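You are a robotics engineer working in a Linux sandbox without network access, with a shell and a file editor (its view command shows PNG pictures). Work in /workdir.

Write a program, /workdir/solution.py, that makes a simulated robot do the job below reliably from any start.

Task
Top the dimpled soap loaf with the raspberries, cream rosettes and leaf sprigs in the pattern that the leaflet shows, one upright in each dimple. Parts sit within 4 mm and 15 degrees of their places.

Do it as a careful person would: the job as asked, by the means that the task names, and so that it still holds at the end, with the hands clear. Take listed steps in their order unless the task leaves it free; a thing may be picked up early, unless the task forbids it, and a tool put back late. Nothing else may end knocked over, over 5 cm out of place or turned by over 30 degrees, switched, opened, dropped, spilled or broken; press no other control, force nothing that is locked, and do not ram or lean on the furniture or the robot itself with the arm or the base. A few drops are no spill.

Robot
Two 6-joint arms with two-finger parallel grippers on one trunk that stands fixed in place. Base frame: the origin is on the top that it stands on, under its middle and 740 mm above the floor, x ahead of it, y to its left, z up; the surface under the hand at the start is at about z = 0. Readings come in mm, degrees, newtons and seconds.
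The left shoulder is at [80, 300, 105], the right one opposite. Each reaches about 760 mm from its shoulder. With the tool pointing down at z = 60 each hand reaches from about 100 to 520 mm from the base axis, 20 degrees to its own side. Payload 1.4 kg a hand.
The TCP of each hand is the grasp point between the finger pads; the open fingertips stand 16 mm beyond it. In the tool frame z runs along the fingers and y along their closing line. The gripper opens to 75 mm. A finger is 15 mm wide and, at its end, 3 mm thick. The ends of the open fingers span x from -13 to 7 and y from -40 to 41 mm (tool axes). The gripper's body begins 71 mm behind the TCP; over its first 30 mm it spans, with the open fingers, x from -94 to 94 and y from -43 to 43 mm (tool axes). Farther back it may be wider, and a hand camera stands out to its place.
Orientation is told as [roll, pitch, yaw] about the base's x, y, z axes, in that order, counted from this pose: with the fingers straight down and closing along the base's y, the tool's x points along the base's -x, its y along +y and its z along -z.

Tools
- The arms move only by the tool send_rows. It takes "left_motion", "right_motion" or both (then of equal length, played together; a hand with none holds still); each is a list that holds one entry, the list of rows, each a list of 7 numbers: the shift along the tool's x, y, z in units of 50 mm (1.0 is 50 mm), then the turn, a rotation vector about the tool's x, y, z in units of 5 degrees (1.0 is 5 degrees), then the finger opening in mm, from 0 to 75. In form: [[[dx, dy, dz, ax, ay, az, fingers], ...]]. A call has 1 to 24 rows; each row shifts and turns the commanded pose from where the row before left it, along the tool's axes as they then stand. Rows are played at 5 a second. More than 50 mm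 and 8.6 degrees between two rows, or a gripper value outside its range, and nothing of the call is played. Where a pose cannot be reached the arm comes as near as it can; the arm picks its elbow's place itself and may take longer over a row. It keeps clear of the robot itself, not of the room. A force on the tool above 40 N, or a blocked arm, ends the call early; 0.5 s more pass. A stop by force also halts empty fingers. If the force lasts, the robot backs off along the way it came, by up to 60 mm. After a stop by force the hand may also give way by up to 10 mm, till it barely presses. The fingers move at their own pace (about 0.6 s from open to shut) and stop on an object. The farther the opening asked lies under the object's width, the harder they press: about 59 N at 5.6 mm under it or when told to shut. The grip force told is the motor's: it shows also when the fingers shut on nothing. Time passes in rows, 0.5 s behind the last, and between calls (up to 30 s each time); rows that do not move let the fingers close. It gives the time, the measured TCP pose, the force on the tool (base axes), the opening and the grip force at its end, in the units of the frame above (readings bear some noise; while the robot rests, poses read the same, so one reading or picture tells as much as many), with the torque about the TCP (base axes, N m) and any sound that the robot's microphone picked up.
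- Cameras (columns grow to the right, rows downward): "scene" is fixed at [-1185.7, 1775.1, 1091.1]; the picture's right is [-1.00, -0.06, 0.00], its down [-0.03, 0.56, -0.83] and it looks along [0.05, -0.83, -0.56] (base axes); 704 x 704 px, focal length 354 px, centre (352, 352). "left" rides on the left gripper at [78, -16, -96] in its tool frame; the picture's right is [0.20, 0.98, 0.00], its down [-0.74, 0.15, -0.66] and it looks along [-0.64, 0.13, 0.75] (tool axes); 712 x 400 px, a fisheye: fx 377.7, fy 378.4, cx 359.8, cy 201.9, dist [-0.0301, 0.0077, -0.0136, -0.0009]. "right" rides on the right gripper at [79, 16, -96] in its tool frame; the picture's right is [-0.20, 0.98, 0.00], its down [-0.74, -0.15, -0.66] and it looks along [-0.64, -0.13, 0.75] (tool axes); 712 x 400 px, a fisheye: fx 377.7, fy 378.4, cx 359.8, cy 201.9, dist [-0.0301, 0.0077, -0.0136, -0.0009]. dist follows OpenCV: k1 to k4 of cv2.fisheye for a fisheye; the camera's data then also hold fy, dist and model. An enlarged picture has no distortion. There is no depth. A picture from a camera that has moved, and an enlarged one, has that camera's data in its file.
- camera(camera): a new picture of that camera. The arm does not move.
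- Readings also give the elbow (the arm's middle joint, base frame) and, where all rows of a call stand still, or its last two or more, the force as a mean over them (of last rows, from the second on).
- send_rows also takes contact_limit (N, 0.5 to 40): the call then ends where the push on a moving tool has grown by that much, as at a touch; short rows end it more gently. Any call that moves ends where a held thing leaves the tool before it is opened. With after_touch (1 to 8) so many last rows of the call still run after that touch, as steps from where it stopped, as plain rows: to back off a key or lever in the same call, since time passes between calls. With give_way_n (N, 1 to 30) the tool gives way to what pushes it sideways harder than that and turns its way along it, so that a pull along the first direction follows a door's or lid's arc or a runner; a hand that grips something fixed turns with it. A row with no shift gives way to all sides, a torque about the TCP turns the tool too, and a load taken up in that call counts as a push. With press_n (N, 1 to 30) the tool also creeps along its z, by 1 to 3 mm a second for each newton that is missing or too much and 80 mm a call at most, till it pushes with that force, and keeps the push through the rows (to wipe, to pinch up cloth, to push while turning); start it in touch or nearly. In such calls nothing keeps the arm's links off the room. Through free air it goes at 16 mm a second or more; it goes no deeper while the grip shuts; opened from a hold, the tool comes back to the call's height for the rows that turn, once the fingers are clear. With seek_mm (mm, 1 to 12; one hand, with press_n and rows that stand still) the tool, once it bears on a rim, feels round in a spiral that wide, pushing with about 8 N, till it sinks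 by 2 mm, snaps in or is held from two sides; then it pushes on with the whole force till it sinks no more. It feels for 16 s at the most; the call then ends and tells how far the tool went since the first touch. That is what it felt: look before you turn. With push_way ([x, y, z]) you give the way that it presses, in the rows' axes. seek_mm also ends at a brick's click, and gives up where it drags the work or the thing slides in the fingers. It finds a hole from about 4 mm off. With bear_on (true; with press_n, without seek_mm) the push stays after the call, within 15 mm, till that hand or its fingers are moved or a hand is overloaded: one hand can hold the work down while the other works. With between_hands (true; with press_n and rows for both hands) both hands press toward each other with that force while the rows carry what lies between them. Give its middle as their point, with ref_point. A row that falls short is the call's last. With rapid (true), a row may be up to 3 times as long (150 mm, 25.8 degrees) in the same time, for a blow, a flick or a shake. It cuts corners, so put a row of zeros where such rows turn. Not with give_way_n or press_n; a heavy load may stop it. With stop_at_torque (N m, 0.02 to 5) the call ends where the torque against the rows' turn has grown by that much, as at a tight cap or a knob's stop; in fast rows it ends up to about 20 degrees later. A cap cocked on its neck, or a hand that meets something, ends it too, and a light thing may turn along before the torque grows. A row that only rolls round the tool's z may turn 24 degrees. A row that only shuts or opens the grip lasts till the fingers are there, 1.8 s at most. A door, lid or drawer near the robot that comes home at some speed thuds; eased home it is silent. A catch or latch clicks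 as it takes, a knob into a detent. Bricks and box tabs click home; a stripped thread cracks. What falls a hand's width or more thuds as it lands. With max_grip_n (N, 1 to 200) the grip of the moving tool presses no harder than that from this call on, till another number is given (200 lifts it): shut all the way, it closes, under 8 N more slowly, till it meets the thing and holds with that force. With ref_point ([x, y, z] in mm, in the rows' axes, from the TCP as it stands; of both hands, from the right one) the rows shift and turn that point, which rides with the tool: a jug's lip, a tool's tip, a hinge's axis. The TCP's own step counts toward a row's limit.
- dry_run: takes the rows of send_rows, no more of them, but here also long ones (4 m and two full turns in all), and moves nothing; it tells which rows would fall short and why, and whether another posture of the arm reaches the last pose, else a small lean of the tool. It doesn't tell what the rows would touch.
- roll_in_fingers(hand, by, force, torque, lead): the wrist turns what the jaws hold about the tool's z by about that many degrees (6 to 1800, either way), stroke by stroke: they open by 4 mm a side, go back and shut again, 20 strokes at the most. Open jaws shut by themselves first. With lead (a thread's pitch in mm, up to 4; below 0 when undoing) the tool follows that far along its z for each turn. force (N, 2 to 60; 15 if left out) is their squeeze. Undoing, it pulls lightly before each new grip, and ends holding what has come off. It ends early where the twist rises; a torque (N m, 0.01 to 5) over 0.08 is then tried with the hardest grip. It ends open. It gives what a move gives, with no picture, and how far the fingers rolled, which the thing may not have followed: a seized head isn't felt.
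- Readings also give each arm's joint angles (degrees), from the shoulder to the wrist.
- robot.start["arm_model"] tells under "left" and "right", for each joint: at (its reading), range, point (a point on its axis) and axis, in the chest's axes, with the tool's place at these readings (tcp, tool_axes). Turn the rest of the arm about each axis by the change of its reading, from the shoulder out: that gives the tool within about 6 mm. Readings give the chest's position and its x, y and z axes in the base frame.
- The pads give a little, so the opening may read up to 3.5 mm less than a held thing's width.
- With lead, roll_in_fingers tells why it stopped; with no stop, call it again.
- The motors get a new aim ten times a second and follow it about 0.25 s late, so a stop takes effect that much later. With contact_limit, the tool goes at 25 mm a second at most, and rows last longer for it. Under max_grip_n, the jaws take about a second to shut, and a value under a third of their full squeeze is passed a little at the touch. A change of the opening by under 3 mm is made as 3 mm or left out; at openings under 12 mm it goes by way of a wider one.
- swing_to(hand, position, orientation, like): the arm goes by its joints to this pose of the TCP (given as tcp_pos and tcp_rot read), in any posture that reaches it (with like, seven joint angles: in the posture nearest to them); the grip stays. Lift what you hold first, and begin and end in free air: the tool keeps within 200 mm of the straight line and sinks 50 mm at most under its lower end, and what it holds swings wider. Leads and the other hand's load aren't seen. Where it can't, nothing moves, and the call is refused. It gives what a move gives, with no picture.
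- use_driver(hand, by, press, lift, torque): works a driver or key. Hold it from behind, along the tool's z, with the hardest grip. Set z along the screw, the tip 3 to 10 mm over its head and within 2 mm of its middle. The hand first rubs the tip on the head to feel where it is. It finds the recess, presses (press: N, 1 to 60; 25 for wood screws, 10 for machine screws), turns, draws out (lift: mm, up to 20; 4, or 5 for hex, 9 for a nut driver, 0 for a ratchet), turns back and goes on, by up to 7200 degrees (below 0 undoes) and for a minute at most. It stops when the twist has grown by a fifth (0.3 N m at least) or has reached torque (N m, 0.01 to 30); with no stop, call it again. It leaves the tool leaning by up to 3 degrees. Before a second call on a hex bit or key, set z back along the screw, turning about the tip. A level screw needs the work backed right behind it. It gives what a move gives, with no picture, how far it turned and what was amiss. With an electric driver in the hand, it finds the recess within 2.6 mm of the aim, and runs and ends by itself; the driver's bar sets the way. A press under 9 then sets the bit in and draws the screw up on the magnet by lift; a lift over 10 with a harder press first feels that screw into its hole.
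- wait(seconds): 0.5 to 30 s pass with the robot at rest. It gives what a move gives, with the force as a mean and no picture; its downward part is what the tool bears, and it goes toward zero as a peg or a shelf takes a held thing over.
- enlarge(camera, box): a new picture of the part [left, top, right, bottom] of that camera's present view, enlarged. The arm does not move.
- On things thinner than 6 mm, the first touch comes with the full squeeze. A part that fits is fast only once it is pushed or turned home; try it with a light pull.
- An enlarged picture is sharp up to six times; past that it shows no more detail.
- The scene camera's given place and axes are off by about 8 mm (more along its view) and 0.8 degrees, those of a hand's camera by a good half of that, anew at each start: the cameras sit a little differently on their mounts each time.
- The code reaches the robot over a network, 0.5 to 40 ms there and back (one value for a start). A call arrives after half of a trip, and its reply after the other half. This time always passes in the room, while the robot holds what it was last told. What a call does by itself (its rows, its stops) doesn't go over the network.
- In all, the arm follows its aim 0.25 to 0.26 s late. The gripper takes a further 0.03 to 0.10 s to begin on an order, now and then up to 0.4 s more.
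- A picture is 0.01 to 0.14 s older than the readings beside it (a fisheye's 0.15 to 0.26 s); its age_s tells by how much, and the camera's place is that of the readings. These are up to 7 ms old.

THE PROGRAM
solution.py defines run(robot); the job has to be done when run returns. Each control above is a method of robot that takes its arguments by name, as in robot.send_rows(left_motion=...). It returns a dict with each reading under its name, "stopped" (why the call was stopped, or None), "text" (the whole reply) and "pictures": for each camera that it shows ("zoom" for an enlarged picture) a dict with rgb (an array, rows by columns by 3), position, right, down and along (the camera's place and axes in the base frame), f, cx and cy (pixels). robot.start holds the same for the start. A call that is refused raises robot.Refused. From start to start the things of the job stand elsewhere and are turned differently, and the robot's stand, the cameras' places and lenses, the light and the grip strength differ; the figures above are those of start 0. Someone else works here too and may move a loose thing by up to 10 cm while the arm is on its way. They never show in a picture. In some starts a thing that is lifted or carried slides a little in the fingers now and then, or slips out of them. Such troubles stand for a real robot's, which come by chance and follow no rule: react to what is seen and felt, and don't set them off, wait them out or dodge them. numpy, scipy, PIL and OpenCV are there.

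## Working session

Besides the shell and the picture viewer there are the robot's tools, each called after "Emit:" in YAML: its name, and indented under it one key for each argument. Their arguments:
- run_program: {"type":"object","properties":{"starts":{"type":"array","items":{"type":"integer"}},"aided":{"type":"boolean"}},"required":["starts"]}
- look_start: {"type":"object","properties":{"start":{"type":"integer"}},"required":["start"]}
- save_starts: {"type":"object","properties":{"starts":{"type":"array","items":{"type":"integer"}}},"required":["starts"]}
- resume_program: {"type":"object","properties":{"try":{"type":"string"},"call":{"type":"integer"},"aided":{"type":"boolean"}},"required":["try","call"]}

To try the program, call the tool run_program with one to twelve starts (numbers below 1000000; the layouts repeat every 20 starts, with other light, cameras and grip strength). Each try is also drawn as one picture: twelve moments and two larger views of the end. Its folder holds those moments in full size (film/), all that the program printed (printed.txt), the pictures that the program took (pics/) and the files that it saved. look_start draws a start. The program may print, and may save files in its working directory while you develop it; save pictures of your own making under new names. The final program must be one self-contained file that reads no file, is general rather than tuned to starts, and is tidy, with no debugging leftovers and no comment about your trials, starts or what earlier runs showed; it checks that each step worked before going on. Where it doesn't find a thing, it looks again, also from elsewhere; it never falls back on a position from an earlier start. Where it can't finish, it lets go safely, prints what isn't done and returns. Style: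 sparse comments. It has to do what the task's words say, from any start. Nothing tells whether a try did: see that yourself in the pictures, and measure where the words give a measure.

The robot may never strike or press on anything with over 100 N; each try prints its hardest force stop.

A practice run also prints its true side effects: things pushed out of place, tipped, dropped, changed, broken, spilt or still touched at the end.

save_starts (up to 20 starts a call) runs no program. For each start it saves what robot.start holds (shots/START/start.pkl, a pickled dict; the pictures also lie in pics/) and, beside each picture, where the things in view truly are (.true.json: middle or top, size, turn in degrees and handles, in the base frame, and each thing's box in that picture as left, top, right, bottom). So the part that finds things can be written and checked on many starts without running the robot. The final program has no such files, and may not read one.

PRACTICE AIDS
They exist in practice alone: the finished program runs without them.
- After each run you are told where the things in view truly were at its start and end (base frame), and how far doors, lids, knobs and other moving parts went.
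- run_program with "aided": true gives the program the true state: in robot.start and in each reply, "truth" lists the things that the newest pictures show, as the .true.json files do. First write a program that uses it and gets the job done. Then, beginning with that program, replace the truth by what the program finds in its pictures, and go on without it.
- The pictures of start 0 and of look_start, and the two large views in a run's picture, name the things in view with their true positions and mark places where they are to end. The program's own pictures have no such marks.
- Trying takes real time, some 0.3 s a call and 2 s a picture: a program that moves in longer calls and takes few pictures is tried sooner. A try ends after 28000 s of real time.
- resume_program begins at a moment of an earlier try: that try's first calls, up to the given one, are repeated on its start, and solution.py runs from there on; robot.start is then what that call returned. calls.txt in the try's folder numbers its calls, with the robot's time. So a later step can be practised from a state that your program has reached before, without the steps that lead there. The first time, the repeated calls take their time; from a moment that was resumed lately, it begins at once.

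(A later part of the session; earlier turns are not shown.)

```bash
cd /workdir/dev; cat p2_camera.py p3_track.py p4_calib.py p5_parts.py
```

```text
# ---------------------------------------------------------------- cameras

# Cross sections of a finger: z, then x from, x to and y of its inner face and of its outer face.
FINGER = np.array([[0, -5.7, 5.9, 0, -3, 6.35, 2.76],
                   [-26.7, -28, 6.6, 0.5, -7, 6.2, 7.55],
                   [-68, -66.3, 7.8, 3.6, -14, 6.7, 24.4],
                   [-91, -84, 8, 0, -40, 8, 30]])


def finger_corners(opening, heights=FINGER[:, 0]):
    """Both fingers' corners, indexed by finger, height, corner."""
    S = np.transpose([np.interp(-np.asarray(heights), -FINGER[:, 0], column) for column in FINGER.T])
    V = S[:, [[1, 3, 0], [2, 3, 0], [5, 6, 0], [4, 6, 0]]] + (0, opening / 2, 0)
    return np.stack([V, V * (1, -1, 1)])


class Camera:
    """A hand's fisheye: its lens, its place on the hand and its colour cast."""

    def __init__(self, data, hand_pose):
        self.focal = np.array([data["f"], data["fy"]])
        self.centre = np.array([data["cx"], data["cy"]]) - 0.5
        self.lens = np.r_[data["dist"][::-1], 1]
        self.shape = data["rgb"].shape[:2]
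        axes = Rotation.from_matrix(np.c_[data["right"], data["down"], data["along"]])
        self.mount = inv(hand_pose) @ pose(axes.as_matrix(), data["position"])
        self.cast = np.zeros(3, np.float32)

    def project(self, X):
        r = norm(X[..., :2]) + 1e-9
        angle = np.arctan2(r, X[..., 2])
        reach = np.where(angle < 1.25, angle * np.polyval(self.lens, angle ** 2), angle)
        return self.centre + self.focal * X[..., :2] * (reach / r)[..., None]

    def rays(self, uv):
        xy = (np.asarray(uv, float) - self.centre) / self.focal
        angle = r = norm(xy)[..., None] + 1e-9
        for _ in range(8):
            angle = np.minimum(r / np.polyval(self.lens, angle ** 2), 1.25)
        return np.concatenate([xy / r * np.sin(angle), np.cos(angle)], -1)

    def paint(self, mask, X):
        """Fills the outline of the convex body with corners X (camera axes)."""
        if len(X) < 9:
            X = np.concatenate([X * (1 - t) + X[:, None] * t for t in (0.12, 0.25, 0.37, 0.5)]).reshape(-1, 3)
        X = X[unit(X)[:, 2] > 0.2]
        if len(X):
            cv2.fillConvexPoly(mask, cv2.convexHull(np.round(self.project(X)).astype(np.int32)), 1)

    def blind(self, opening):
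        """The pixels that show only the hand itself or lie at the picture's border."""
        mask = cv2.circle(np.ones(self.shape, np.uint8), tuple(self.centre.astype(int)), 396, 0, -1)
        bodies = [V[k:k + 2].reshape(-1, 3) for V in finger_corners(opening) for k in range(3)]
        for V in bodies + [grid((-45, 12), (-50, 50), (-76, -96))]:
            self.paint(mask, apply(inv(self.mount), V))
        mask[[0, -1]] = mask[:, [0, -1]] = 1
        return mask


def sample(image, uv):
    flat_uv = np.float32(uv).reshape(-1, uv.shape[-2], 2)
    values = cv2.remap(image, flat_uv, None, cv2.INTER_LINEAR, borderMode=cv2.BORDER_CONSTANT)
    return values.reshape(uv.shape[:-1] + image.shape[2:])


# Weights on log red, green and blue.
RED, YELLOW, PINK = np.float32([[1, -1, 0], [0, 1, -1], [1, -1.35, 0.35]])
LIGHT = np.float32([1, 1, 1]) / 3


class Picture:
    def __init__(self, camera, rgb, opening, hand_pose):
        self.camera, self.opening = camera, opening
        self.tone = np.log(cv2.GaussianBlur(np.float32(rgb), (0, 0), 0.7) + 6) - camera.cast
        self.blind = camera.blind(opening)
        self.put(hand_pose)

    def put(self, hand_pose):
        self.hand, self.eye = hand_pose, hand_pose @ self.camera.mount
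        self.view = inv(self.eye)

    def project(self, X):
        return self.camera.project(apply(self.view, X))

    def hit(self, uv, z):
        """Where the pixels' rays meet the height z."""
        rays = self.camera.rays(uv) @ self.eye[:3, :3].T
        return self.eye[:3, 3] + rays * (self.eye[2, 3] - z) / np.maximum(-rays[..., 2:], 1e-3)

    def free(self, bodies=()):
        """Each pixel's distance from what the hand and these convex bodies hide."""
        mask = self.blind.copy()
        for X in bodies:
            self.camera.paint(mask, apply(self.view, X))
        return cv2.distanceTransform(1 - mask, cv2.DIST_L2, 3)


# ---------------------------------------------------------------- fitting outlines to pictures

Outline = namedtuple("Outline", "points along inward mix blur group")


class Fit(namedtuple("Fit", "T information group found")):
    def share(self, which=Ellipsis, least=25):
        """How much of the visible outline was met, counting it as no fewer than so many points."""
        return self.found[which].sum() / max(least, len(self.found[which]))


def find_edges(picture, free, T, outline, window):
    """Looks across each visible outline point for the step of its colour mix."""
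    uv = picture.project(apply(T, outline.points))
    along = unit(picture.project(apply(T, outline.points + outline.along)) - uv)
    normal = along[:, ::-1] * (1, -1)
    scale = ((picture.project(apply(T, outline.points + outline.inward)) - uv) * normal).sum(1)
    normal, scale = normal * np.sign(scale)[:, None], np.abs(scale)
    seen = np.flatnonzero((sample(free, uv) > 4) & (scale > 0.35) & (scale < 30))
    if len(seen) == 0:
        return seen, uv[seen], normal[seen], scale[seen], scale[seen]
    uv, along, normal = uv[seen], along[seen], normal[seen]
    reach = np.clip(window * scale[seen], 1.5, 45)[:, None]
    step = 0.5 * max(1, window / 3)
    offsets = step * np.arange(-int(reach.max() / step) - 8, int(reach.max() / step) + 9)
    lines = uv[:, None] + offsets[:, None] * normal[:, None]
    tones = sum(sample(picture.tone, lines + k * along[:, None]) for k in (-1.5, 0, 1.5)) / 3
    slope = ndimage.gaussian_filter1d((tones @ outline.mix[seen, :, None])[..., 0], 2, order=1) * 5
    peak = (slope >= np.roll(slope, 1, 1)) & (slope >= np.roll(slope, -1, 1))
    merit = slope * np.exp(-0.5 * (offsets / reach) ** 2) * (peak & (np.abs(offsets) <= reach) & (sample(free, lines) > 3))
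    rows, best = np.arange(len(seen)), np.clip(merit.argmax(1), 1, len(offsets) - 2)
    a, b, c = (slope[rows, best + k] for k in (-1, 0, 1))
    at = offsets[best] + step * np.clip(0.5 * (a - c) / (a - 2 * b + c - 1e-9), -1, 1)
    at -= outline.blur[seen]
    weight = np.clip(b, 0, 1) * (merit[rows, best] > 0.15)
    return seen, uv + at[:, None] * normal, normal, weight, reach[:, 0]


def fit_outline(views, start, pivot, spread, windows):
    """Moves a model from its starting pose till its outline lies on the edges in the pictures.

    views: (picture, free, outline_for(pose, window)); spread: the expected error about the pivot's axes.
    """
    x, prior = np.zeros(6), np.diag(1 / np.square(spread))
    rest = inv(pivot) @ start

    def misses(x):
        T = pivot @ twist(x) @ rest
        return np.concatenate([((p.project(apply(T, X)) - uv) * n).sum(1) for p, X, uv, n in edges])

    for window in windows:
        T, edges, extras = pivot @ twist(x) @ rest, [], []
        for picture, free, outline_for in views:
            outline = outline_for(T, window)
            seen, uv, normal, weight, reach = find_edges(picture, free, T, outline, window)
            edges.append((picture, outline.points[seen], uv, normal))
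            extras.append((weight, np.maximum(reach / 3, 0.8), outline.group[seen]))
        weight, tolerance, group = map(np.concatenate, zip(*extras))
        for _ in range(3):
            r = misses(x)
            J = np.transpose([(misses(x + d) - r) / 1e-4 for d in np.eye(6) * 1e-4])
            WJ = J.T * weight / (1 + (r / tolerance) ** 2) ** 2 / tolerance ** 2 / 2
            x = x - np.linalg.solve(WJ @ J + prior, WJ @ r + prior @ x)
    found = (np.abs(misses(x)) < 1.8 * tolerance) & (weight > 0.25)
    return Fit(pivot @ twist(x) @ rest, WJ @ J, group, found)


def silhouette(V, eye, spacing):
    """Points, tangents and inward ways along the outline of the convex body with corners V."""
    ahead = unit(V.mean(0) - eye)
    across = unit(np.cross(ahead, (0.3, 0.9, 0.1)))
    xy = (V - eye) @ np.c_[across, np.cross(ahead, across)] / ((V - eye) @ ahead)[:, None]
    ring = V[cv2.convexHull(np.float32(xy * 100), returnPoints=False)[:, 0]]
    ring = np.r_[ring, ring[:1]]
    run = np.r_[0, np.cumsum(norm(np.diff(ring, axis=0)))]
    at = np.arange(spacing / 2, run[-1], spacing)
    points = np.transpose([np.interp(at, run, column) for column in ring.T])
    along = unit(np.diff(ring, axis=0))[np.searchsorted(run, at) - 1]
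    return points, along, unit(np.cross(points - eye, along))


def finger_outline(picture, T, window):
    pieces, eye = [], (inv(T) @ picture.eye)[:3, 3]
    for V in finger_corners(picture.opening):
        for k, spacing in enumerate((1.2, 4)):
            points, along, inward = silhouette(V[k:k + 2].reshape(-1, 3), eye, spacing)
            keep = (np.abs(along[:, 2]) > 0.1) | (points[:, 2] > -1)
            pieces.append((points[keep], along[keep], inward[keep]))
    points, along, inward = map(np.concatenate, zip(*pieces))
    return Outline(points, along, inward, np.tile(-3 * LIGHT, (len(points), 1)), np.full(len(points), 0.7), np.zeros(len(points), int))


def fit_fingers(pictures):
    """Where the fingers truly stand in the frame that the camera's given place refers to."""
    views = []
    for picture in pictures:
        picture.put(np.eye(4))
        free = np.pad(np.full(np.subtract(picture.camera.shape, 12), 9, np.float32), 6)
        views.append((picture, free, partial(finger_outline, picture)))
    spread = np.r_[5, 4, 7, [0.2 * DEG] * 3]
    return fit_outline(views, np.eye(4), pictures[0].eye, spread, (11, 8, 6, 4, 2.5, 1.5, 1, 0.7))


# ---------------------------------------------------------------- the loaf and the trays

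SOAP_Z, RIM_Z, DIMPLE_DEPTH = 77.0, 81.7, 4.0
DIMPLE_EDGE = circle(24) * 13.1 - 1.4 * UP
INNER, OUTER = np.array([157.2, 45.1]), np.array([166.0, 54.4])
DIMPLES = np.array([(42 * (i - (n - 1) / 2), y, SOAP_Z) for y, n in ((27, 6), (0, 7), (-27, 6)) for i in range(n)])
STARS = grid((-145, 145), (-33, 33), [SOAP_Z])
TRAY_Z, TRAY_RIM_Z = 4.0, 10.0
ENDS, SIDES, HOLLOWS = 0, 1, 2


def rectangle(half, eye, heights, mix, blurs, sense=1):
    """Outline points round a rectangle; heights and blurs are those of its far and its near edges."""
    for axis, sign in product((0, 1), (-1, 1)):
        near, way, along = int(sign * eye[axis] > half[axis]), sign * np.eye(3)[axis], np.eye(3)[1 - axis]
        for t in np.linspace(7 - half[1 - axis], half[1 - axis] - 7, int(half[1 - axis] / 2.6)):
            yield way * half[axis] + t * along + heights[near] * UP, along, -sense * way, mix, blurs[near], axis


def guess_rectangles(picture, free, likeness, half, z):
    """Likely stands of a rectangle at height z whose pixels have a likeness of 1, amid others of -1."""
    cell = 4
    xs, ys = np.arange(-100, 760, cell), np.arange(-600, 600, cell)
    uv = picture.project(grid(xs, ys, [z])).reshape(len(xs), len(ys), 2)
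    plan = np.float32(np.clip(sample(likeness, uv), -1, 1) * (sample(free, uv) > 3))
    offsets = np.arange(-50, 51) * cell
    best, best_yaw = np.full(plan.shape, -1.0), np.zeros(plan.shape)
    for yaw in np.arange(0, 180, 3) * DEG:
        out = (np.abs(apply(turn(2, -yaw), grid(offsets, offsets, [0]))[:, :2]) - half).max(1)
        kernel = np.float32(out < -3) - 0.7 * ((out > 3) & (out < 24))
        score = cv2.filter2D(plan, -1, kernel.reshape(101, 101) / np.sum(out < -3), borderType=cv2.BORDER_CONSTANT)
        best_yaw[score > best] = yaw
        best = np.maximum(best, score)
    peaks = np.argwhere((best == ndimage.maximum_filter(best, 31)) & (best > 0.35))
    return [flat((xs[i], ys[j], best_yaw[i, j])) for i, j in sorted(peaks, key=lambda p: -best[tuple(p)])[:3]]


class Landmark:
    """A thing of known outline that stands on the table; T is its pose, once it has been found."""

    T, stand, lost = None, None, True

    def fit(self, picture, free, guess, known):
        """The outline fitted near a guess that is rough or known, or None if the thing isn't there."""
        windows = (6, 4, 3, 2.5, 2) if known else (14, 10, 8, 6, 4, 3, 2.5, 2)
        spread = np.repeat((3, 0.012) if known else (20, 0.06), 3)
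        fit = fit_outline([(picture, free, partial(self.outline, picture))], guess, picture.hand, spread, windows)
        level = fit.T[2, 2] > np.cos(10 * DEG) and abs(fit.T[2, 3]) < 45
        return fit if level and self.matches(fit, known) else None

    def body(self):
        return apply(self.T, grid(*np.outer(self.half + 1, (-1, 1)), (0, self.top)))

    def under(self, X):
        return self.T is not None and np.all(np.abs(apply(inv(self.T), X)[:2]) < self.half)

    def nearest_turn(self, guess):
        """Of the poses that look like the guess, the one that is turned least from the last known."""
        if self.T is None:
            return guess
        step = np.pi / 2 if self.half[0] == self.half[1] else np.pi
        return guess @ turn(2, step * np.round((stand_of(self.T) - stand_of(guess))[2] / step))


class Loaf(Landmark):
    half, top = OUTER, RIM_Z

    def outline(self, picture, T, window):
        eye = (inv(T) @ picture.eye)[:3, 3]
        pieces = [*rectangle(INNER, eye, (SOAP_Z, RIM_Z), 3 * (YELLOW - PINK), (0.85, 0.85), -1),
                  *rectangle(OUTER, eye, (RIM_Z, 0), 3 * YELLOW, (0.55, 1.0))]
        if window < 7:
            mix = 12 * PINK if window > 2.5 else 6 * PINK - (0, 6, 0)
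            for (i, centre), (edge, way) in product(enumerate(DIMPLES), zip(DIMPLE_EDGE, circle(24))):
                pieces.append((centre + edge, way[[1, 0, 2]] * (1, -1, 1), -way, mix, 0.55, HOLLOWS + i))
        return Outline(*map(np.array, zip(*pieces)))

    def matches(self, fit, known):
        hollows = fit.group >= HOLLOWS
        if known:
            return fit.share(~hollows, 50) > 0.6 and (hollows.sum() < 40 or fit.share(hollows) > 0.45)
        framed = fit.share(fit.group == ENDS, 22) > 0.55 and fit.share(fit.group == SIDES) > 0.65
        return framed and (fit.share(hollows, 60) > 0.55 or fit.share(~hollows, 200) > 0.85)

    def guesses(self, picture, free):
        pink = picture.tone @ PINK
        return guess_rectangles(picture, free, np.minimum(pink - 0.15, 0.75 - pink) * 15, INNER, SOAP_Z)


class Tray(Landmark):
    top = TRAY_RIM_Z

    def __init__(self, half, colour):
        self.half, self.colour = np.array(half, float), np.float32(colour)

    def outline(self, picture, T, window):
        pieces = rectangle(self.half, (inv(T) @ picture.eye)[:3, 3], (TRAY_RIM_Z - 0.15, 4.3), -5 * YELLOW, (0.25, 0.25))
        return Outline(*map(np.array, zip(*pieces)))

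    def matches(self, fit, known):
        least = (12, 45) if known else (45, 100)
        return min(fit.share(fit.group == ENDS, least[0]), fit.share(fit.group == SIDES, least[0]), fit.share(least=least[1])) > 0.7

    def guesses(self, picture, free):
        unlike = norm(picture.tone @ np.c_[RED, YELLOW] - self.colour)
        return guess_rectangles(picture, free, (0.1 - unlike) * 25, self.half, TRAY_RIM_Z)


# ---------------------------------------------------------------- where the hands truly are

# Rows: joint offsets, sag per N m, backlash, and what is left at the fingertips.
USUAL_ERRORS = np.array([[0, 0, 0, 0, 0, 0], [0, 0.08, 0.15, 0.5, 0.5, 0], [-0.15, 0, 0, 0, -0.1, -0.07], [0] * 6]) * DEG
ERROR_SPREAD = np.array([[1, 1, 1, 2, 1.5, 3.5], [0.01, 0.05, 0.1, 0.3, 0.5, 0.01], [0.08, 0.05, 0.05, 0.05, 0.08, 0.08],
                         [0.3 / DEG] * 3 + [0.5] * 3]) * DEG
SLOP = np.r_[[0.4] * 3, [0.2 * DEG] * 3]

Sighting = namedtuple("Sighting", "hand q torque play stand seen_from weight")


class Calibration:
    """The arms' errors and the landmarks' stands (x, y, yaw) that best explain all sightings."""

    def __init__(self, hands):
        self.hands, self.landmarks = hands, set()
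        self.sightings, self.stands, self.misfit = [], np.zeros((0, 3)), 0

    def solve(self, sightings, stands):
        hands = self.hands
        split = len(hands) * USUAL_ERRORS.size
        groups = [[np.array(column) for column in zip(*(s[1:] for s in sightings if s.hand is hand))] for hand in hands]

        def unpack(x):
            return USUAL_ERRORS + x[:split].reshape(-1, 4, 6) * ERROR_SPREAD, x[split:].reshape(-1, 3)

        def misses(x):
            errors, stands = unpack(x)
            out = [x[:split]]
            for hand, e, group in zip(hands, errors, groups):
                if group:
                    q, torque, play, stand, seen_from, weight = group
                    T = hand.chain.fk(q + e[0] + e[1] * torque + e[2] * play) @ twist(e[3])
                    out.append((weight @ untwist(inv(flat(stands[stand]) @ seen_from) @ T)[..., None]).ravel())
            return np.concatenate(out)

        x = np.r_[np.ravel([(hand.errors - USUAL_ERRORS) / ERROR_SPREAD for hand in hands]), np.ravel(stands)]
        for _ in range(2):
            r = misses(x)
            J = np.transpose([(misses(x + d) - r) / 1e-5 for d in np.eye(len(x)) * 1e-5])
            x = x - np.linalg.solve(J.T @ J + 1e-6 * np.eye(len(x)), J.T @ r)
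        return *unpack(x), np.sum(misses(x) ** 2)

    def add(self, hand, picture, landmark, T, information, new=False):
        """Takes in a sighting at the landmark's last stand or at a new one, unless it doesn't agree.

        The hand's pose and the picture's are then set by this sighting.
        """
        stands = np.r_[self.stands, [stand_of(T)]] if new else self.stands
        stand = len(self.stands) if new else landmark.stand
        scatter = 4 * inv(information + np.diag(np.repeat((30.0, 0.1), 3) ** -2)) + np.diag(SLOP ** 2)
        sighting = Sighting(hand, hand.q, hand.chain.gravity(hand.q), hand.play, stand,
                            inv(T) @ picture.hand, np.linalg.cholesky(inv(scatter)).T)
        errors, stands, misfit = self.solve(self.sightings + [sighting], stands)
        if misfit > self.misfit + 90:
            return False
        self.sightings.append(sighting)
        self.stands, self.misfit, landmark.stand, landmark.lost = stands, misfit, stand, False
        self.landmarks.add(landmark)
        for known in self.landmarks:
            known.T = flat(stands[known.stand])
        for h, e in zip(self.hands, errors):
            h.errors, h.tip = e, twist(e[3])
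        gap = untwist(inv(hand.pose) @ landmark.T @ sighting.seen_from)
        doubt = np.diag(np.repeat((2.0, 0.01), 3) ** -2)
        hand.tip = hand.tip @ twist(np.linalg.solve(information + doubt, information @ gap))
        hand.sightings += 1
        picture.put(hand.pose)
        return True


def white_balance(picture):
    """The camera's colour cast, told from the table."""
    red, yellow = picture.tone @ RED, picture.tone @ YELLOW
    table = (np.abs(red - 0.13) < 0.15) & (np.abs(yellow - 0.3) < 0.18) & (picture.tone[..., 1] > 4.3) & (picture.blind == 0)
    if table.sum() < 5000:
        return 0
    return np.float32([np.median(red[table]) - 0.12, 0, 0.26 - np.median(yellow[table])])


# ---------------------------------------------------------------- the toppings

RASPBERRY, ROSETTE, LEAF = range(3)
NAMES = "raspberry", "cream rosette", "leaf sprig"
# Radius against height, and how far a part's outline strays from that at its foot and at its top.
PROFILES = (np.array([[8.8, 0], [9.8, 1.2], [10.4, 7], [9.4, 12], [6.2, 16.2], [2.5, 18.8]]),
            np.array([[6.6, 0], [9.8, 1.7], [10.1, 4.6], [7, 17.5], [2, 20]]),
            np.array([[8.5, 0], [9.6, 2.1], [9.8, 14], [8.8, 22], [7.2, 24.3]]))
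RAGGEDNESS = (0.9, 0.7), (0.9, 1.4), (0.55, 1.9)
SHAPES = [np.concatenate([circle(20) * r + z * UP for r, z in profile]) for profile in PROFILES]
HEIGHTS = 20, 21.5, 26


def likeness(tone):
    """How far a colour lies within the range of each kind's."""
    red, yellow = tone @ RED, tone @ YELLOW
    green = yellow - 0.6 * red - 0.275
    return np.array([min(red - 0.6, 1.3 - red, 0.3 - yellow),
                     min(red + 0.1, 0.2 - red, yellow - red / 2 - 0.08, -green),
                     min(red + 0.22, 0.2 - red, green)])


def core_tone(picture, free, T):
    """The colour in the middle of a part, if that is in sight."""
    uv = picture.project(apply(T, grid((-4, 0, 4), (-4, 0, 4), (5, 9, 13))))
    seen = sample(free, uv) > 1
    return np.median(sample(picture.tone, uv)[seen], 0) if seen.sum() > 8 else None


def could_be(kind, tone):
    return tone is not None and likeness(tone)[kind] > -0.06


STANDING = (4, 4, 0.01, 1e-4, 1e-4, 1e-4)


def part_outline(picture, kind, tone, T, window):
    basis = np.array([RED, YELLOW, 0.25 * LIGHT])
    points, along, inward = silhouette(SHAPES[kind], (inv(T) @ picture.eye)[:3, 3], 1.2)
    behind = sample(picture.tone, picture.project(apply(T, points - (window + 1) * inward)))
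    contrast = (tone - behind) @ basis.T
    mix = 2 * contrast / np.maximum(norm(contrast), 0.2)[:, None] ** 2 @ basis
    stray = np.interp(-inward[:, 2:], (-0.3, 0.3), RAGGEDNESS[kind]) ** (2.5 / window)
    return Outline(points, along, inward * stray, mix, np.zeros(len(points)), np.zeros(len(points), int))


def fit_part(views, kind, guess, spread=STANDING, windows=(5, 4, 3, 2.5, 2.5)):
    """A part's outline fitted near a guess in these (picture, free) views, or None if none shows its colour there."""
    tones = [core_tone(*view, guess) for view in views]
    views = [(picture, free, partial(part_outline, picture, kind, tone))
             for (picture, free), tone in zip(views, tones) if could_be(kind, tone)]
    if views:
        return fit_outline(views, guess, shift(*apply(guess, 9 * UP)), np.array(spread), windows)
    return None


def spot_parts(picture, free, floor):
    """Where small things of a part's colour stand out from what they lie on."""
    cell = 1.5
    xs, ys = (np.arange(c - 420, c + 420, cell) for c in picture.eye[:2, 3])
    X = grid(xs, ys, [floor + 10]).reshape(len(xs), len(ys), 3)
    uv = picture.project(X)
    seen = (sample(free, uv) > 1) & (unit(picture.eye[:3, 3] - X)[..., 2] > 0.5)
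    plan = sample(picture.tone, uv) @ np.array([RED, YELLOW, 0.3 * LIGHT]).T
    plan = np.uint8(np.clip(plan * 110 + (80, 80, -80), 0, 255))
    odd = np.float32(np.minimum(norm(np.float32(plan) - cv2.medianBlur(plan, 31)) / 22, 1) * seen)
    r = norm(grid(np.arange(-14, 15), np.arange(-14, 15), [0])).reshape(29, 29) * cell
    disc, ring = r < 9, (r > 15) & (r < 21)
    score = cv2.filter2D(odd, -1, disc / disc.sum() - ring / ring.sum())
    for i, j in np.argwhere((score == ndimage.maximum_filter(score, 13)) & (score > 0.4)):
        T = shift(xs[i], ys[j], floor)
        tone = core_tone(picture, free, T)
        if tone is not None and likeness(tone).max() > 0:
            yield int(likeness(tone).argmax()), T


# ---------------------------------------------------------------- the leaflet

CARD_SCALE, CARD_SLOPE = 1.19, 63 * DEG
CARD_FIELD = turn(0, CARD_SLOPE) @ shift(0, 175, 0)
CARD = np.array([(x, y, z) for x in (-210, 210) for y, z in ((0, 0), (135, 265), (193, 0))], float)


def symbol(tone, field):
    if tone @ RED > 0.6:
        return RASPBERRY
    if tone @ RED < -0.25:
        return LEAF
    if abs(tone @ PINK) < 0.12 and (tone - field)[1] > 0.05:
        return ROSETTE
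    return None


def read_leaflet(picture):
    """The card's stand and the kind shown for each dimple; if it is only partly seen, a point on it."""
    free = picture.free()
    pink = cv2.morphologyEx(np.uint8((picture.tone @ PINK > 0.13) & (picture.tone @ YELLOW < 0.3) & (free > 1)), cv2.MORPH_OPEN, np.ones((3, 3)))
    green = (picture.tone @ RED < -0.4) & (picture.tone @ YELLOW > 0.2)
    glimpse = None
    for contour in cv2.findContours(pink, cv2.RETR_EXTERNAL, cv2.CHAIN_APPROX_NONE)[0]:
        inside = cv2.fillConvexPoly(np.zeros_like(pink), cv2.convexHull(contour), 1) > 0
        if inside.sum() < 1500 or green[inside].mean() < 0.015:
            continue
        rays = picture.camera.rays(contour[:, 0])
        facing = pose(Rotation.align_vectors([rays.mean(0)], [UP])[0].as_matrix())
        rays = apply(inv(facing), rays)
        glimpse = apply(picture.eye @ facing, UP * min(500, 378 * np.sqrt(30000 / inside.sum())))
        hull = cv2.convexHull(np.float32(rays[:, :2] / rays[:, 2:] * 1000))
        corners = cv2.approxPolyDP(hull, 0.02 * cv2.arcLength(hull, True), True)[:, 0] / 1000
        if len(corners) != 4:
            continue
        field = np.array([(-1, 1, 0), (1, 1, 0), (1, -1, 0), (-1, -1, 0)]) * np.r_[INNER, 0] * CARD_SCALE
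        for k in range(4):
            ordered = np.roll(np.float64(corners), k, 0)
            _, rotation, place = cv2.solvePnP(field, ordered, np.eye(3), None, flags=cv2.SOLVEPNP_SQPNP)
            T = picture.eye @ facing @ twist(np.r_[place.ravel(), rotation.ravel()])
            if abs(np.arcsin(T[2, 1]) - CARD_SLOPE) > 15 * DEG or abs(T[2, 3] - CARD_FIELD[2, 3]) > 40:
                continue
            spots = picture.project(apply(T, (DIMPLES[:, None] * (1, 1, 0) + 3.5 * circle(8)) * CARD_SCALE))
            tones = np.median(sample(picture.tone, spots), 1)
            pattern = [symbol(tone, np.median(picture.tone[inside], 0)) for tone in tones]
            if None not in pattern and sample(free, spots).min() > 0:
                def misses(x):
                    X = apply(inv(picture.eye @ facing) @ flat(x) @ CARD_FIELD, field)
                    return (X[:, :2] / X[:, 2:] - ordered).ravel()

                stand = flat(least_squares(misses, stand_of(T @ inv(CARD_FIELD))).x)
                return stand, pattern, T[:3, 3]
    return None, None, glimpse
```

```bash
cd /workdir/dev; cat hooks.py rec.py ex8.py g0.py lib.py replay.py; ls; ls ..; ls ../tries | tail -30
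```

```text
# ---- development only: what the job saw and did
import builtins as _b
REC = [None]
def _wrap(owner, name, after):
    old = owner[name] if isinstance(owner, dict) else getattr(owner, name)
    def new(*a, **k):
        r = old(*a, **k); after(r, *a, **k); return r
    if isinstance(owner, dict): owner[name] = new
    else: setattr(owner, name, new)
def _enter(owner, name, before):
    old = getattr(owner, name)
    def new(*a, **k):
        before(*a, **k); return old(*a, **k)
    setattr(owner, name, new)
def _stack():
    import sys; f = sys._getframe(); out = []
    while f:
        n = f.f_code.co_name
        if n not in ('new', '_stack', '<lambda>', 'run', 'work', '<module>') and n[0] != '_' and f.f_globals is globals(): out.append(n)
        f = f.f_back
    return '<'.join(out)
JOB = [None]
def _scene():
    s = JOB[0].scene
    return dict(loaf=s.loaf.T, card=s.card.T, trays=[t.T for t in s.trays], topped={i: s.pattern[i] for i in s.topped}, pattern=s.pattern, loose=[(p.kind, p.T) for p in s.loose], stands=len(JOB[0].calibration.stands))
def _looked(p, hand):
    p.index = len(LOG) - 1
    note('look', side=hand.side, pose=p.hand, q=hand.q, play=hand.play, w=hand.width, mount=hand.camera.mount, cast=hand.camera.cast.copy(), errors=hand.errors,
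         held=None if hand.held is None else (hand.held.kind, hand.held.T), scene=_scene(), where=_stack(), others=[(h.side, h.angles) for h in JOB[0].hands])
def _name(m):
    s = JOB[0].scene
    return 'loaf' if m is s.loaf else 'card' if m is s.card else 'tray%d' % s.trays.index(m)
def _added(ok, c, h, p, m, T, info, new=False):
    note('add', ok=ok, name=_name(m), new=new, misfit=c.misfit, T=m.T, fit=T, info=info, hand=p.hand, model=h.chain.fk(h.angles) @ twist(h.errors[3]), sighting=c.sightings[-1][1:] if ok else None)
    if new and ok and len(c.stands) > len(c.landmarks): print('new stand', _name(m), stand_of(m.T).round(1))
_enter(Job, 'work', lambda j: JOB.__setitem__(0, j))
_wrap(Hand, 'look', _looked)
_wrap(Calibration, 'add', _added)
_wrap(Watcher, 'look', lambda p, j, h, *a: note('looked', hand=p.hand, shows=[_name(m) for m in p.shows], scene=_scene()))
_wrap(Hand, 'move', lambda r, h, *g, **k: note('move', side=h.side, goal=g[-1], pose=h.pose, q=h.q, cmd=h.command, bias=h.bias.copy(), where=_stack()))
_wrap(Hand, 'grip', lambda r, h, w: note('grip', side=h.side, to=w, w=h.width, pose=h.pose, where=_stack()))
_wrap(globals(), 'fit_part', lambda r, v, kind, guess, *a, **k: 'note_parts' in _stack() or 'attitude' in _stack() or note('part', pic=v[0][0].index, kind=kind, guess=guess, eye=v[0][0].eye, T=r and r.T, share=r and r.share(), n=r and len(r.found), where=_stack()))
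_enter(Job, 'pick', lambda j, h, part, g: note('pick', side=h.side, kind=part.kind, T=part.T, grasp=g))
_enter(Job, 'place', lambda j, h, d, *a: note('place', side=h.side, kind=h.held.kind, dimple=d, grip=h.held.T))
_wrap(Job, 'carry', lambda r, j, h, g: note('carried', goal=r[0], site=j.site(r[0])))
_wrap(Job, 'lower', lambda r, j, h, G, *a: note('lowered', ok=r, G=G, pose=h.pose, held=h.held.T))
def print(*a, **k):
    note('print', text=' '.join(map(str, a))); _b.print('[%d]' % sum(e[0] not in ('note', 'start') for e in LOG), *a, **k)


# ---- development only: records every call
import pickle as _pk, time as _time, traceback as _tb
LOG = []
def note(tag, **kw): LOG.append(('note', tag, kw))
class Recorder:
    def __init__(s, robot):
        s._r = robot; s.start = robot.start; s.Refused = robot.Refused; s.n = 0; s.truth = robot.start.get('truth')
        LOG.append(('start', {}, s._pack(robot.start)))
    def _pack(s, r):
        d = {k: v for k, v in r.items() if k != 'pictures'}; d['pictures'] = {}
        for c, p in r.get('pictures', {}).items():
            p = dict(p); p['png'] = cv2.imencode('.png', p.pop('rgb'), [cv2.IMWRITE_PNG_COMPRESSION, 1])[1].tobytes(); d['pictures'][c] = p
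        return d
    def __getattr__(s, name):
        def call(**kw):
            r = getattr(s._r, name)(**kw); s.n += 1
            if r.get('truth'): s.truth = r['truth']
            LOG.append((name, kw, s._pack(r)))
            return r
        return call
_run = run
def run(robot):
    t0 = _time.time()
    try: _run(Recorder(robot))
    except Exception: _tb.print_exc(file=__import__('sys').stdout)
    finally:
        _pk.dump(LOG, open('log.pkl', 'wb')); print('real %.0f s, cpu %.0f s, %d entries' % (_time.time() - t0, _time.process_time(), len(LOG)))


# ---- experiment: slide-in with deliberate errors; dropped parts from several sides
def run(robot):
    job = Job(robot); JOB[0] = job; scene = job.scene
    rng = np.random.default_rng(int(abs(robot.start['left_tcp_pos'][0]) * 1000))
    for hand in job.hands: job.draw_back(hand)
    for hand in job.hands: job.get_ready(hand)
    job.find_loaf()
    for hand in job.hands: job.calibrate(hand)
    job.find_leaflet(); job.find_parts(8)
    errors = list(rng.permutation([3, -3, 2.5, -2.5, 3.5, -3.5, 3, -3]))
    lower = job.lower
    def wrong(hand, G):
        e = errors.pop() if errors else 0; note('error', e=e)
        lower(hand, shift(*unit(-G[:3, 0] * (1, 1, 0)) * e) @ G)
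    job.lower = wrong
    def nearest(kind): return sorted((p for p in scene.loose if p.kind == kind and not hasattr(p, 'dropped')), key=lambda p: min(norm(p.middle - h.chain.base) for h in job.hands))
    for kind in [1, 1, 1, 1, 1, 1, 2, 2]:
        try:
            job.recover()
            for goal in [i for i in job.vacant() if scene.pattern[i] == kind]:
                way = nearest(kind) and job.plan(nearest(kind), goal)
                if way:
                    job.pick(*way); job.place(way[0], goal); break
        except Mishap as m: print(m)
    try: job.inspect()
    except Mishap as m: print(m)
    KIND = {'rasp': 0, 'crea': 1, 'leaf': 2}; drops = []
    for kind, where in zip([1, 1, 1, 1, 1, 0, 0, 0, 0, 0, 2, 2, 2], rng.permutation(list('ttttttyyyylll'))):
        try:
            job.recover()
            if kind == 1:
                i = [i for i in scene.topped if scene.pattern[i] == 1][0]; scene.topped.remove(i); scene.loose.append(Part(1, scene.seat(i))); parts = scene.loose[-1:]
            else: parts = nearest(kind)
            for k in range(12):
                if where == 't': C = job.clearings((250, rng.uniform(-300, 300), 0))[:5]; site = C[rng.integers(len(C))]
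                elif where == 'l': site = scene.loaf.T @ shift(rng.uniform(-120, 120), rng.uniform(-15, 15), 105)
                else: site = scene.trays[rng.integers(2)].T @ shift(*rng.uniform(-50, 50, 2), 40)
                way = parts and job.plan(parts, site)
                if way: break
            else: continue
            hand = way[0]; job.pick(*way)
            G = job.hold(hand, site, hand.held.T)[1]
            job.travel(hand, job.above(hand, G))
            T = hand.pose @ turn(1, rng.choice([-1, 1]) * 0.3)
            if hand.slack(hand.angles_for(T)) > 0 and scene.gap(hand, hand.angles_for(T)) > 3: hand.move(T)
            hand.grip(45); hand.held = None; drops.append((kind, hand.pose[:3, 3] * (1, 1, 0) + (88 if where == 'l' else 12) * UP))
            note('dropped', kind=kind, at=drops[-1][1])
            job.note_parts(*job.survey(drops[-1][1][None], np.ones(1), 250))
            mine = [y for y in robot.truth if y['size'][0] < 40 and KIND[y['name'][:4]] == kind]
            if not mine: continue
            y = min(mine, key=lambda y: norm((y['centre'] - drops[-1][1])[:2]) - 40 * (y['tilt'] > 5)); c = np.array(y['centre'])
            print('dropped', where, kind, drops[-1][1].round(), c, y['tilt'])
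            scene.loose = [p for p in scene.loose if norm(p.middle - c) > 14]
            part = Part(kind, shift(*c - 10 * UP)); part.dropped = True; scene.loose.append(part)
            if y['tilt'] > 20 or rng.random() < 0.3:
                a = rng.uniform(0, 7)
                for k in range(3):
                    job.survey(c[None], np.ones(1), 170, unit(UP + apply(turn(2, a + 2.1 * k), (0.8, 0, 0))))
                ways = [(*job.hold(h, part.T, grip_with(kind, t)), h) for h in job.hands for t in (0, 0.2)]
                merit, G, hand = max(ways, key=lambda w: w[0])
                if merit > NO_WAY:
                    job.employ(hand); hand.opening = OPEN; job.travel(hand, job.above(hand, G)); job.look(hand, c)
                    hand.move(raised(G, 36)); job.look(hand, c); hand.move(raised(G, 26)); job.look(hand, c)
        except Exception as m: print(repr(m))
    try: job.inspect()
    except Mishap as m: print(m)
    for hand in job.hands: job.park(hand)
"""views of loose parts with their true tilt, for the standing/lying test: g0.py OUT PATTERN..."""
from lib import *
import sys,pickle
S=build('p1_geom.py','p2_camera.py','p3_track.py','p4_calib.py','p5_parts.py','p6_hand.py')
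KIND={'rasp':0,'crea':1,'leaf':2}; out=[]; rng=np.random.default_rng(0)
for path in runs(*sys.argv[2:]):
    mem=[]
    for j,d in enumerate(looks(S,path)):
        r=[r for k,r in d['after'] if k=='looked']
        if not r or not d['truth'] or r[0]['scene']['card'] is None: continue
        H=r[0]['hand']; sc=r[0]['scene']; eye=(H@d['mount'])[:3,3]; Ws=[]
        for name,E,step in (('dimpled soap loaf',sc['loaf'],np.pi),('raspberry tray',sc['trays'][0],np.pi/2),('rosette tray',sc['trays'][1],np.pi/2)):
            if E is not None and name in d['known']:
                x=d['known'][name]; ty=x['yaw']*S.DEG; ty+=step*np.round((S.stand_of(E)[2]-ty)/step); Ws.append((np.array(x['centre']),E@S.inv(S.flat((*x['centre'][:2],ty)))))
        def est(c):
            c=np.array(c); w=np.array([1/(20+S.norm(c-o))**3 for o,W in Ws]); w[0]*=1+1e3*(c[2]>60); return w@[S.apply(W,c) for o,W in Ws]/w.sum()
        things=[y for y in d['truth'] if y['size'][0]<40]
        others=[(KIND[o['name'][:4]],est(o['centre'])) for o in things]
        others+=[(k,c) for k,c in [(k,S.apply(sc['loaf'],S.DIMPLES[i]+6*S.UP)) for i,k in sc['topped'].items()]+[(k,S.apply(T,10*S.UP)) for k,T in sc['loose']] if k==2 and all(S.norm(c-o)>15 for _,o in others)]
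        for y,(kind,c) in zip(things,others):
            if S.norm(c-eye)>290 or (d['held'] is not None and S.norm(c-H[:3,3])<25): continue
            out.append(dict(run=os.path.basename(path),j=j,n=d['n'],kind=kind,c=c,true=tuple(y['centre']),tilt=y['tilt'],yaw=y['yaw'],H=H,dist=S.norm(c-eye),angle=np.degrees(np.arccos(S.unit(eye-c)[2])),where=d['where'],others=[o for o in others if 5<S.norm(o[1]-c)<70],loaf=sc['loaf']))
pickle.dump(out,open(sys.argv[1],'wb'))
import collections
c=collections.Counter((o['run'],o['kind'],o['true'],o['tilt']) for o in out if o['tilt']>40)
print(len(out),len(c),sum(c.values()),collections.Counter((k[1],k[3],k[2][2]) for k in c))
from logs import *
from data import build, start_pose
import copy, os
np.set_printoptions(precision=1,suppress=True,linewidth=190,floatmode='fixed',sign=' ')
def looks(S, path):
    """every picture of a run as a dict with a lazily built Picture"""
    L=load(path+'/log.pkl'); start=unpack(L[0][2]); n=0; out=[]; known={}
    cams={s:S.Camera(start['pictures'][s],start_pose(S,start,s)) for s in('left','right')}
    for i,(t,kw,r) in enumerate(L):
        if t not in('note','start'): n+=1
        if t in('camera','start'):
            for x in r.get('truth') or []:
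                if x['size'][0]>60: known[x['name']]=x
        if t=='note' and kw=='look':
            d=dict(r,n=n,i=i,reply=L[i-1][2],truth=L[i-1][2].get('truth'),known=dict(known),run=os.path.basename(path),start=start,after=[])
            def pic(d=d):
                c=copy.copy(cams[d['side']]); c.mount=d['mount']; c.cast=d['cast']
                d['rgb']=unpack(d['reply'])['pictures'][d['side']]['rgb']
                return S.Picture(c,d['rgb'],d['w'],d['pose'])
            d['pic']=pic; out.append(d)
        elif t=='note' and out: out[-1]['after'].append((kw,r))
    for d in out:
        for k,v in known.items(): d['known'].setdefault(k,v)
    return out
def runs(*pats): return [p for pat in pats for p in sorted(glob.glob('/workdir/runs/'+pat))]
def draw(rgb,pic,X,col=(0,255,255)):
    for u in pic.project(X): cv2.circle(rgb,tuple(np.round(u*16).astype(int)),8,col,-1,cv2.LINE_AA,4)
"""re-runs a try's own program on its recorded replies, up to a call"""
from logs import *
import types, os
np.set_printoptions(precision=1,suppress=True,linewidth=190,floatmode='fixed',sign=' ')
class Stop(BaseException): pass
class Replay:
    class Refused(Exception): pass
    def __init__(s,L,upto): s.calls=[e for e in L if e[0] not in('note','start')]; s.start=unpack(L[0][2]); s.n=0; s.upto=upto
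    def __getattr__(s,name):
        def call(**kw):
            if s.n>=min(s.upto,len(s.calls)): raise Stop
            t,k,r=s.calls[s.n]; assert t==name,(s.n,t,name); s.n+=1
            return unpack(r)
        return call
def replay(run,upto,patch=None,src=None):
    path=sorted(glob.glob('/workdir/runs/'+run))[-1]
    src=src or open(path+'/solution.py').read().split('# ---- development only')[0]
    S=types.ModuleType('S'); exec(compile(src,'sol','exec'),S.__dict__)
    robot=Replay(load(path+'/log.pkl'),upto); job=S.Job(robot); S.Stop=Stop; S.robot=robot
    if patch: patch(S,job)
    try: job.work()
    except Stop: pass
    return S,job
a1.py
a2.py
a3.py
a4.py
a5.py
b1.py
b2.py
c1.py
c10.py
c2.py
c3.py
c4.py
c5.py
c6.py
c7.py
c8.py
c9.py
cam.py
d1.py
d2.py
data.py
e1.py
e2.py
ex1.py
ex2.py
ex3.py
ex4.py
ex5.py
ex6.py
ex7.py
ex8.py
ex_common.py
f1.py
final.py
fing.pkl
fing.py
fing2.py
g0.py
h1.py
hooks.py
insp.py
kin.py
lay.py
lib.py
loaf1.py
logs.py
mk.sh
mock.py
mounts.pkl
nom.pkl
old
p1_geom.py
p2_camera.py
p3_track.py
p4_calib.py
p5_parts.py
p6_hand.py
p7_job.py
pv.py
rec.py
replay.py
rows.npy
sub.py
t1.py
t10.py
t11.py
t12.py
t13.py
t14.py
t15.py
t16.py
t2.py
t3.py
t4.py
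t5.py
t6.py
t7.py
t8.py
t9.py
view.py
x.py
dev
pics
runs
shots
solution.py
start0ls: cannot access '../tries': No such file or directory
```

```bash
cd /workdir/dev; ls ../runs | tr '\n' ' '; echo; cat d1.py d2.py h1.py a1.py pv.py sub.py; du -sh ../runs; df -h /workdir | tail -1
```

```text
002_start1 003_start0 004_start0 004_start1 004_start2 004_start7 005_start2 006_start13 006_start3 006_start5 006_start9 007_start3 007_start9 008_start3 008_start9 009_start0 009_start1 009_start13 009_start16 009_start2 009_start5 009_start7 009_start9 010_start0 010_start10 010_start15 010_start4 011_start0 011_start3 012_start2 012_start5 012_start7 012_start9 013_start1 013_start11 013_start12 013_start14 013_start15 013_start17 013_start2 013_start5 013_start6 013_start7 013_start8 013_start9 014_start0 014_start1 014_start10 014_start13 014_start14 014_start16 014_start18 014_start19 014_start3 014_start4 014_start7 014_start9 
"""one line per pick/place"""
import sys; from logs import *
np.set_printoptions(precision=1,suppress=True,linewidth=220,floatmode='fixed',sign=' ')
from data import build
S=build('p1_geom.py','p2_camera.py','p3_track.py')
def f(v): return '-' if v is None else '('+' '.join('%4.1f'%x for x in np.ravel(v))+')'
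def events(path):
    L=load(path+'/log.pkl'); n=0; big={}; out=[]; cur=None; truth=[]
    for t,kw,r in L:
        if t in('camera','start'):
            for x in r.get('truth') or []:
                if x['size'][0]>60: big.setdefault(x['name'],x)
    for i,(t,kw,r) in enumerate(L):
        if t not in('note','start'): n+=1
        if t in('camera','start'):
            truth=r.get('truth') or []
            for x in truth:
                if x['size'][0]>60: big[x['name']]=x
        if t=='send_rows': last=r
        if t!='note': continue
        if kw=='pick': cur=dict(n=n,side=r['side'],kind=r['kind'],grasp=r['grasp'],low=[],msg=[],inh=[],chk=[]); out.append(cur)
        if cur is None: continue
        if kw=='grip' and r['to']==0: cur.update(w=r['w'],force=last[r['side']+'_gripper_force'],gp=r['pose'])
        if kw=='look': look=r
        if kw=='looked':
            H=r['hand']; sc=r['scene']; ax=S.unit(-H[:3,0]*(1,1,0)); A=np.array([ax,np.cross(S.UP,ax),S.UP])
            name,E=('dimpled soap loaf',sc['loaf']) if H[2,3]>65 else min(zip(('raspberry tray','rosette tray'),sc['trays']),key=lambda v:1e9 if v[1] is None else S.norm(v[1][:3,3]-H[:3,3]))
            if E is None or name not in big: continue
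            x=big[name]; yaw=S.stand_of(E)[2]; step=np.pi/2 if 'berry' in name else np.pi if 'loaf' in name else np.pi/2
            ty=x['yaw']*S.DEG; ty+=step*np.round((yaw-ty)/step)
            W=E@S.inv(S.flat((*x['centre'][:2],ty)))
            parts=[(S.apply(W,y['centre']),y) for y in truth if y['size'][0]<40]
            if not parts: continue
            if look['held'] is not None:
                c,y=min(parts,key=lambda p:S.norm(p[0]-H[:3,3])); est=S.apply(H@look['held'][1],S.UP*y['size'][2]/2)
                if S.norm(c-H[:3,3])<20: cur['inh'].append((look['where'].split('<')[1][:5],A@(c-est),y['tilt'],A@(c-H[:3,3]),look['w']))
            elif 'site' in cur and look['where'].startswith('look<place'):
                c,y=min(parts,key=lambda p:S.norm(p[0]-cur['site'][:3,3]))
                cur['end']=(A@(c-cur['site'][:3,3]))[:2],y['centre'][2],y['tilt']
        if kw=='carried': cur.update(site=r['site'],goal=r['goal'] if isinstance(r['goal'],int) else -1)
        if kw=='lowered':
            H=r['G']; ax=S.unit(-H[:3,0]*(1,1,0)); A=np.array([ax,np.cross(S.UP,ax),S.UP]); cur['low'].append((r['ok'],A@(r['pose']-H)[:3,3]))
        if kw=='part' and 'check_grip' in r['where']: cur['chk'].append(None if r['T'] is None else (r['T']-r['guess'])[2,3])
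        if kw=='print': cur['msg'].append('SLIP' if 'left the tool' in r['text'] else r['text'][-28:])
    return out
def tilt(G): return np.arcsin(G[2,0]*-1)/S.DEG*-1
if __name__=='__main__':
  for path in sorted(glob.glob('/workdir/runs/'+sys.argv[1])):
    print(path)
    for c in events(path):
        if len(sys.argv)>2 and not eval(sys.argv[2]): continue
        print(c['n'],c['side'][0],'RWL'[c['kind']],'t%.0f'%(np.arcsin(-c['grasp'][2,0])/S.DEG),'w',c.get('w'),c.get('force'),' '.join('%s%s/%d'%(w[0],f(e),t) for w,e,t,p,_ in c['inh'][:1]+c['inh'][1:][-1:]),c['inh'] and f(c['inh'][0][3]) or '','d',c.get('goal'),' '.join(f(e) for ok,e in c['low']),'end',c.get('end') and (f(c['end'][0]),*c['end'][1:]),*c['msg'])
"""summary per run: end states and the odd picks"""
from d1 import *
allc=[]
for path in sorted(glob.glob('/workdir/runs/'+sys.argv[1])):
    cs=events(path); allc+=cs; print(path[-12:],len(cs),'picks')
    for c in cs:
        e=c.get('end')
        odd=(e and (e[2]>3 or S.norm(e[0])>3)) or any('place' not in m for m in c['msg'])
        if odd: print('  ',c['n'],c['side'][0],'RWL'[c['kind']],'t%.0f'%(np.arcsin(-c['grasp'][2,0])/S.DEG),'z%.1f'%(c['gp'][2,3]-4) if 'gp' in c else '',' '.join('%s%s/%d'%(w[0],f(e),t) for w,e,t,p,_ in c['inh'][1:][-1:]),' '.join(f(e) for ok,e in c['low']),'end',e and (f(e[0]),*e[1:]),*[m[-12:] for m in c['msg']][:2])
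for k in range(3):
    E=np.array([c['inh'][-1][1] for c in allc if c['kind']==k and len(c['inh'])>1 and c['inh'][-1][0]=='place']); Lw=np.array([c['low'][-1][1] for c in allc if c['kind']==k and c['low']])
    print('RWL'[k],len(E),'in hand',f(np.median(E,0)),f(E.std(0)),'lowered',f(np.median(Lw,0)),f(Lw.std(0)))
"""the hand's way while lowering, relative to G (ahead, up)"""
from d1 import *
rows=[]
for path in sorted(glob.glob('/workdir/runs/'+sys.argv[1])):
    L=load(path+'/log.pkl'); seq=[]; out=[]; e=0
    for t,k,r in L:
        if t!='note': continue
        if k=='error': e=r['e']
        if k=='move' and 'lower' in r['where']: seq.append((r['where'].startswith('reach'),r['pose']))
        if k=='lowered':
            G=r['G']; ax=S.unit(-G[:3,0]*(1,1,0)); A=np.array([ax,np.cross(S.UP,ax),S.UP])
            P=[A@(p-G)[:3,3] for w,p in seq]; n=sum(w for w,p in seq); out.append([e,n,P[n-1:]]); seq=[]; wait=True
        if k=='grip' and out and wait and 'place' in r['where']: out[-1][2].append(A@(r['pose']-G)[:3,3]); wait=False
    for o,c in zip(out,[c for c in events(path) if c['low']]): rows.append((*o,c,path[-7:]))
rows.sort(key=lambda r:r[0])
for e,n,P,c,name in rows[::int(sys.argv[2])]:
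    i=c['inh'][-1] if len(c['inh'])>1 else None
    print(e,'RWL'[c['kind']],'t%.0f'%(np.arcsin(-c['grasp'][2,0])/S.DEG),i and 'tip%.1f e%4.1f'%((10,10.7,13)[c['kind']]-i[3][2],i[1][0]),n,' '.join(f(p[[0,2]]) for p in P),c.get('end') and (c['end'][2] if S.norm(c['end'][0])<9 else '?'))
for j,name in ((0,'above'),(1,'down'),(2,'slid'),(-2,'last'),(-1,'open')): print(name,f(np.median([r[2][j] for r in rows],0)),f(np.std([r[2][j] for r in rows],0)))
"""call trace: a1.py RUN from to"""
import sys; from logs import *; from d1 import f,S
L=load(sys.argv[1]); n=0
for t,kw,r in L:
    if t not in('note','start'): n+=1
    if t=='send_rows': last=r
    if not int(sys.argv[2])<=n<=int(sys.argv[3]) or t!='note': continue
    w=r.get('where','').replace('<advance','')[:34]
    if kw=='move':
        g=r['goal']; print(n,r['side'][0],w,f(r['pose'][:3,3]),'miss '+f((r['pose']-g)[:3,3]) if g.ndim==2 else '','F',f(last[r['side']+'_ft_force']),'q',' '.join('%.0f'%v for v in r['q']/S.DEG),'bias',f(r['bias']/S.DEG))
    elif kw=='grip': print(n,w,r['to'],r['w'],f(r['pose'][:3,3]))
    elif kw=='look': lk=r
    elif kw=='looked': print(n,'look',lk['where'].split('<')[1],r['shows'],'jump',f((r['hand']-lk['pose'])[:3,3]))
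    elif kw=='part': print(n,'  part',w,r['T'] is not None and (f((r['T']-r['guess'])[:3,3]),round(r['share'],2),r['n']))
    elif kw=='pick': print(n,'PICK',r['side'],r['kind'],f(r['T'][:3,3]))
    elif kw=='print': print(n,'>>',r['text'][:90])
import sys; from logs import *; from view import mosaic
def pics(run):
    L=load(run); n=0; out={}
    for t,kw,r in L:
        if t not in('note','start'): n+=1
        if t in('camera','enlarge'): out[n]=r
    return out
if __name__=='__main__':
    P=pics(sys.argv[1]); ns=[min(P,key=lambda n:abs(n-int(x))) for x in sys.argv[3:]]
    ims=[list(unpack(P[n])['pictures'].values())[0]['rgb'] for n in ns]
    mode=sys.argv[2]
    if mode=='c': mosaic([im[30:260,215:505] for im in ims],min(3,len(ims)),'../pics/v.png',1.8,ns)
    elif mode=='z': mosaic([im[70:210,270:450] for im in ims],min(4,len(ims)),'../pics/v.png',2.2,ns)
    else: mosaic(ims,2,'../pics/v.png',1,ns)
def sub(f,*pairs):
    s=open(f).read()
    for a,b in zip(pairs[::2],pairs[1::2]):
        assert s.count(a)==1,(f,a,s.count(a)); s=s.replace(a,b)
    open(f,'w').write(s)
5.1G	../runs
/dev/vda        252G  6.6G   75G   9% /
```

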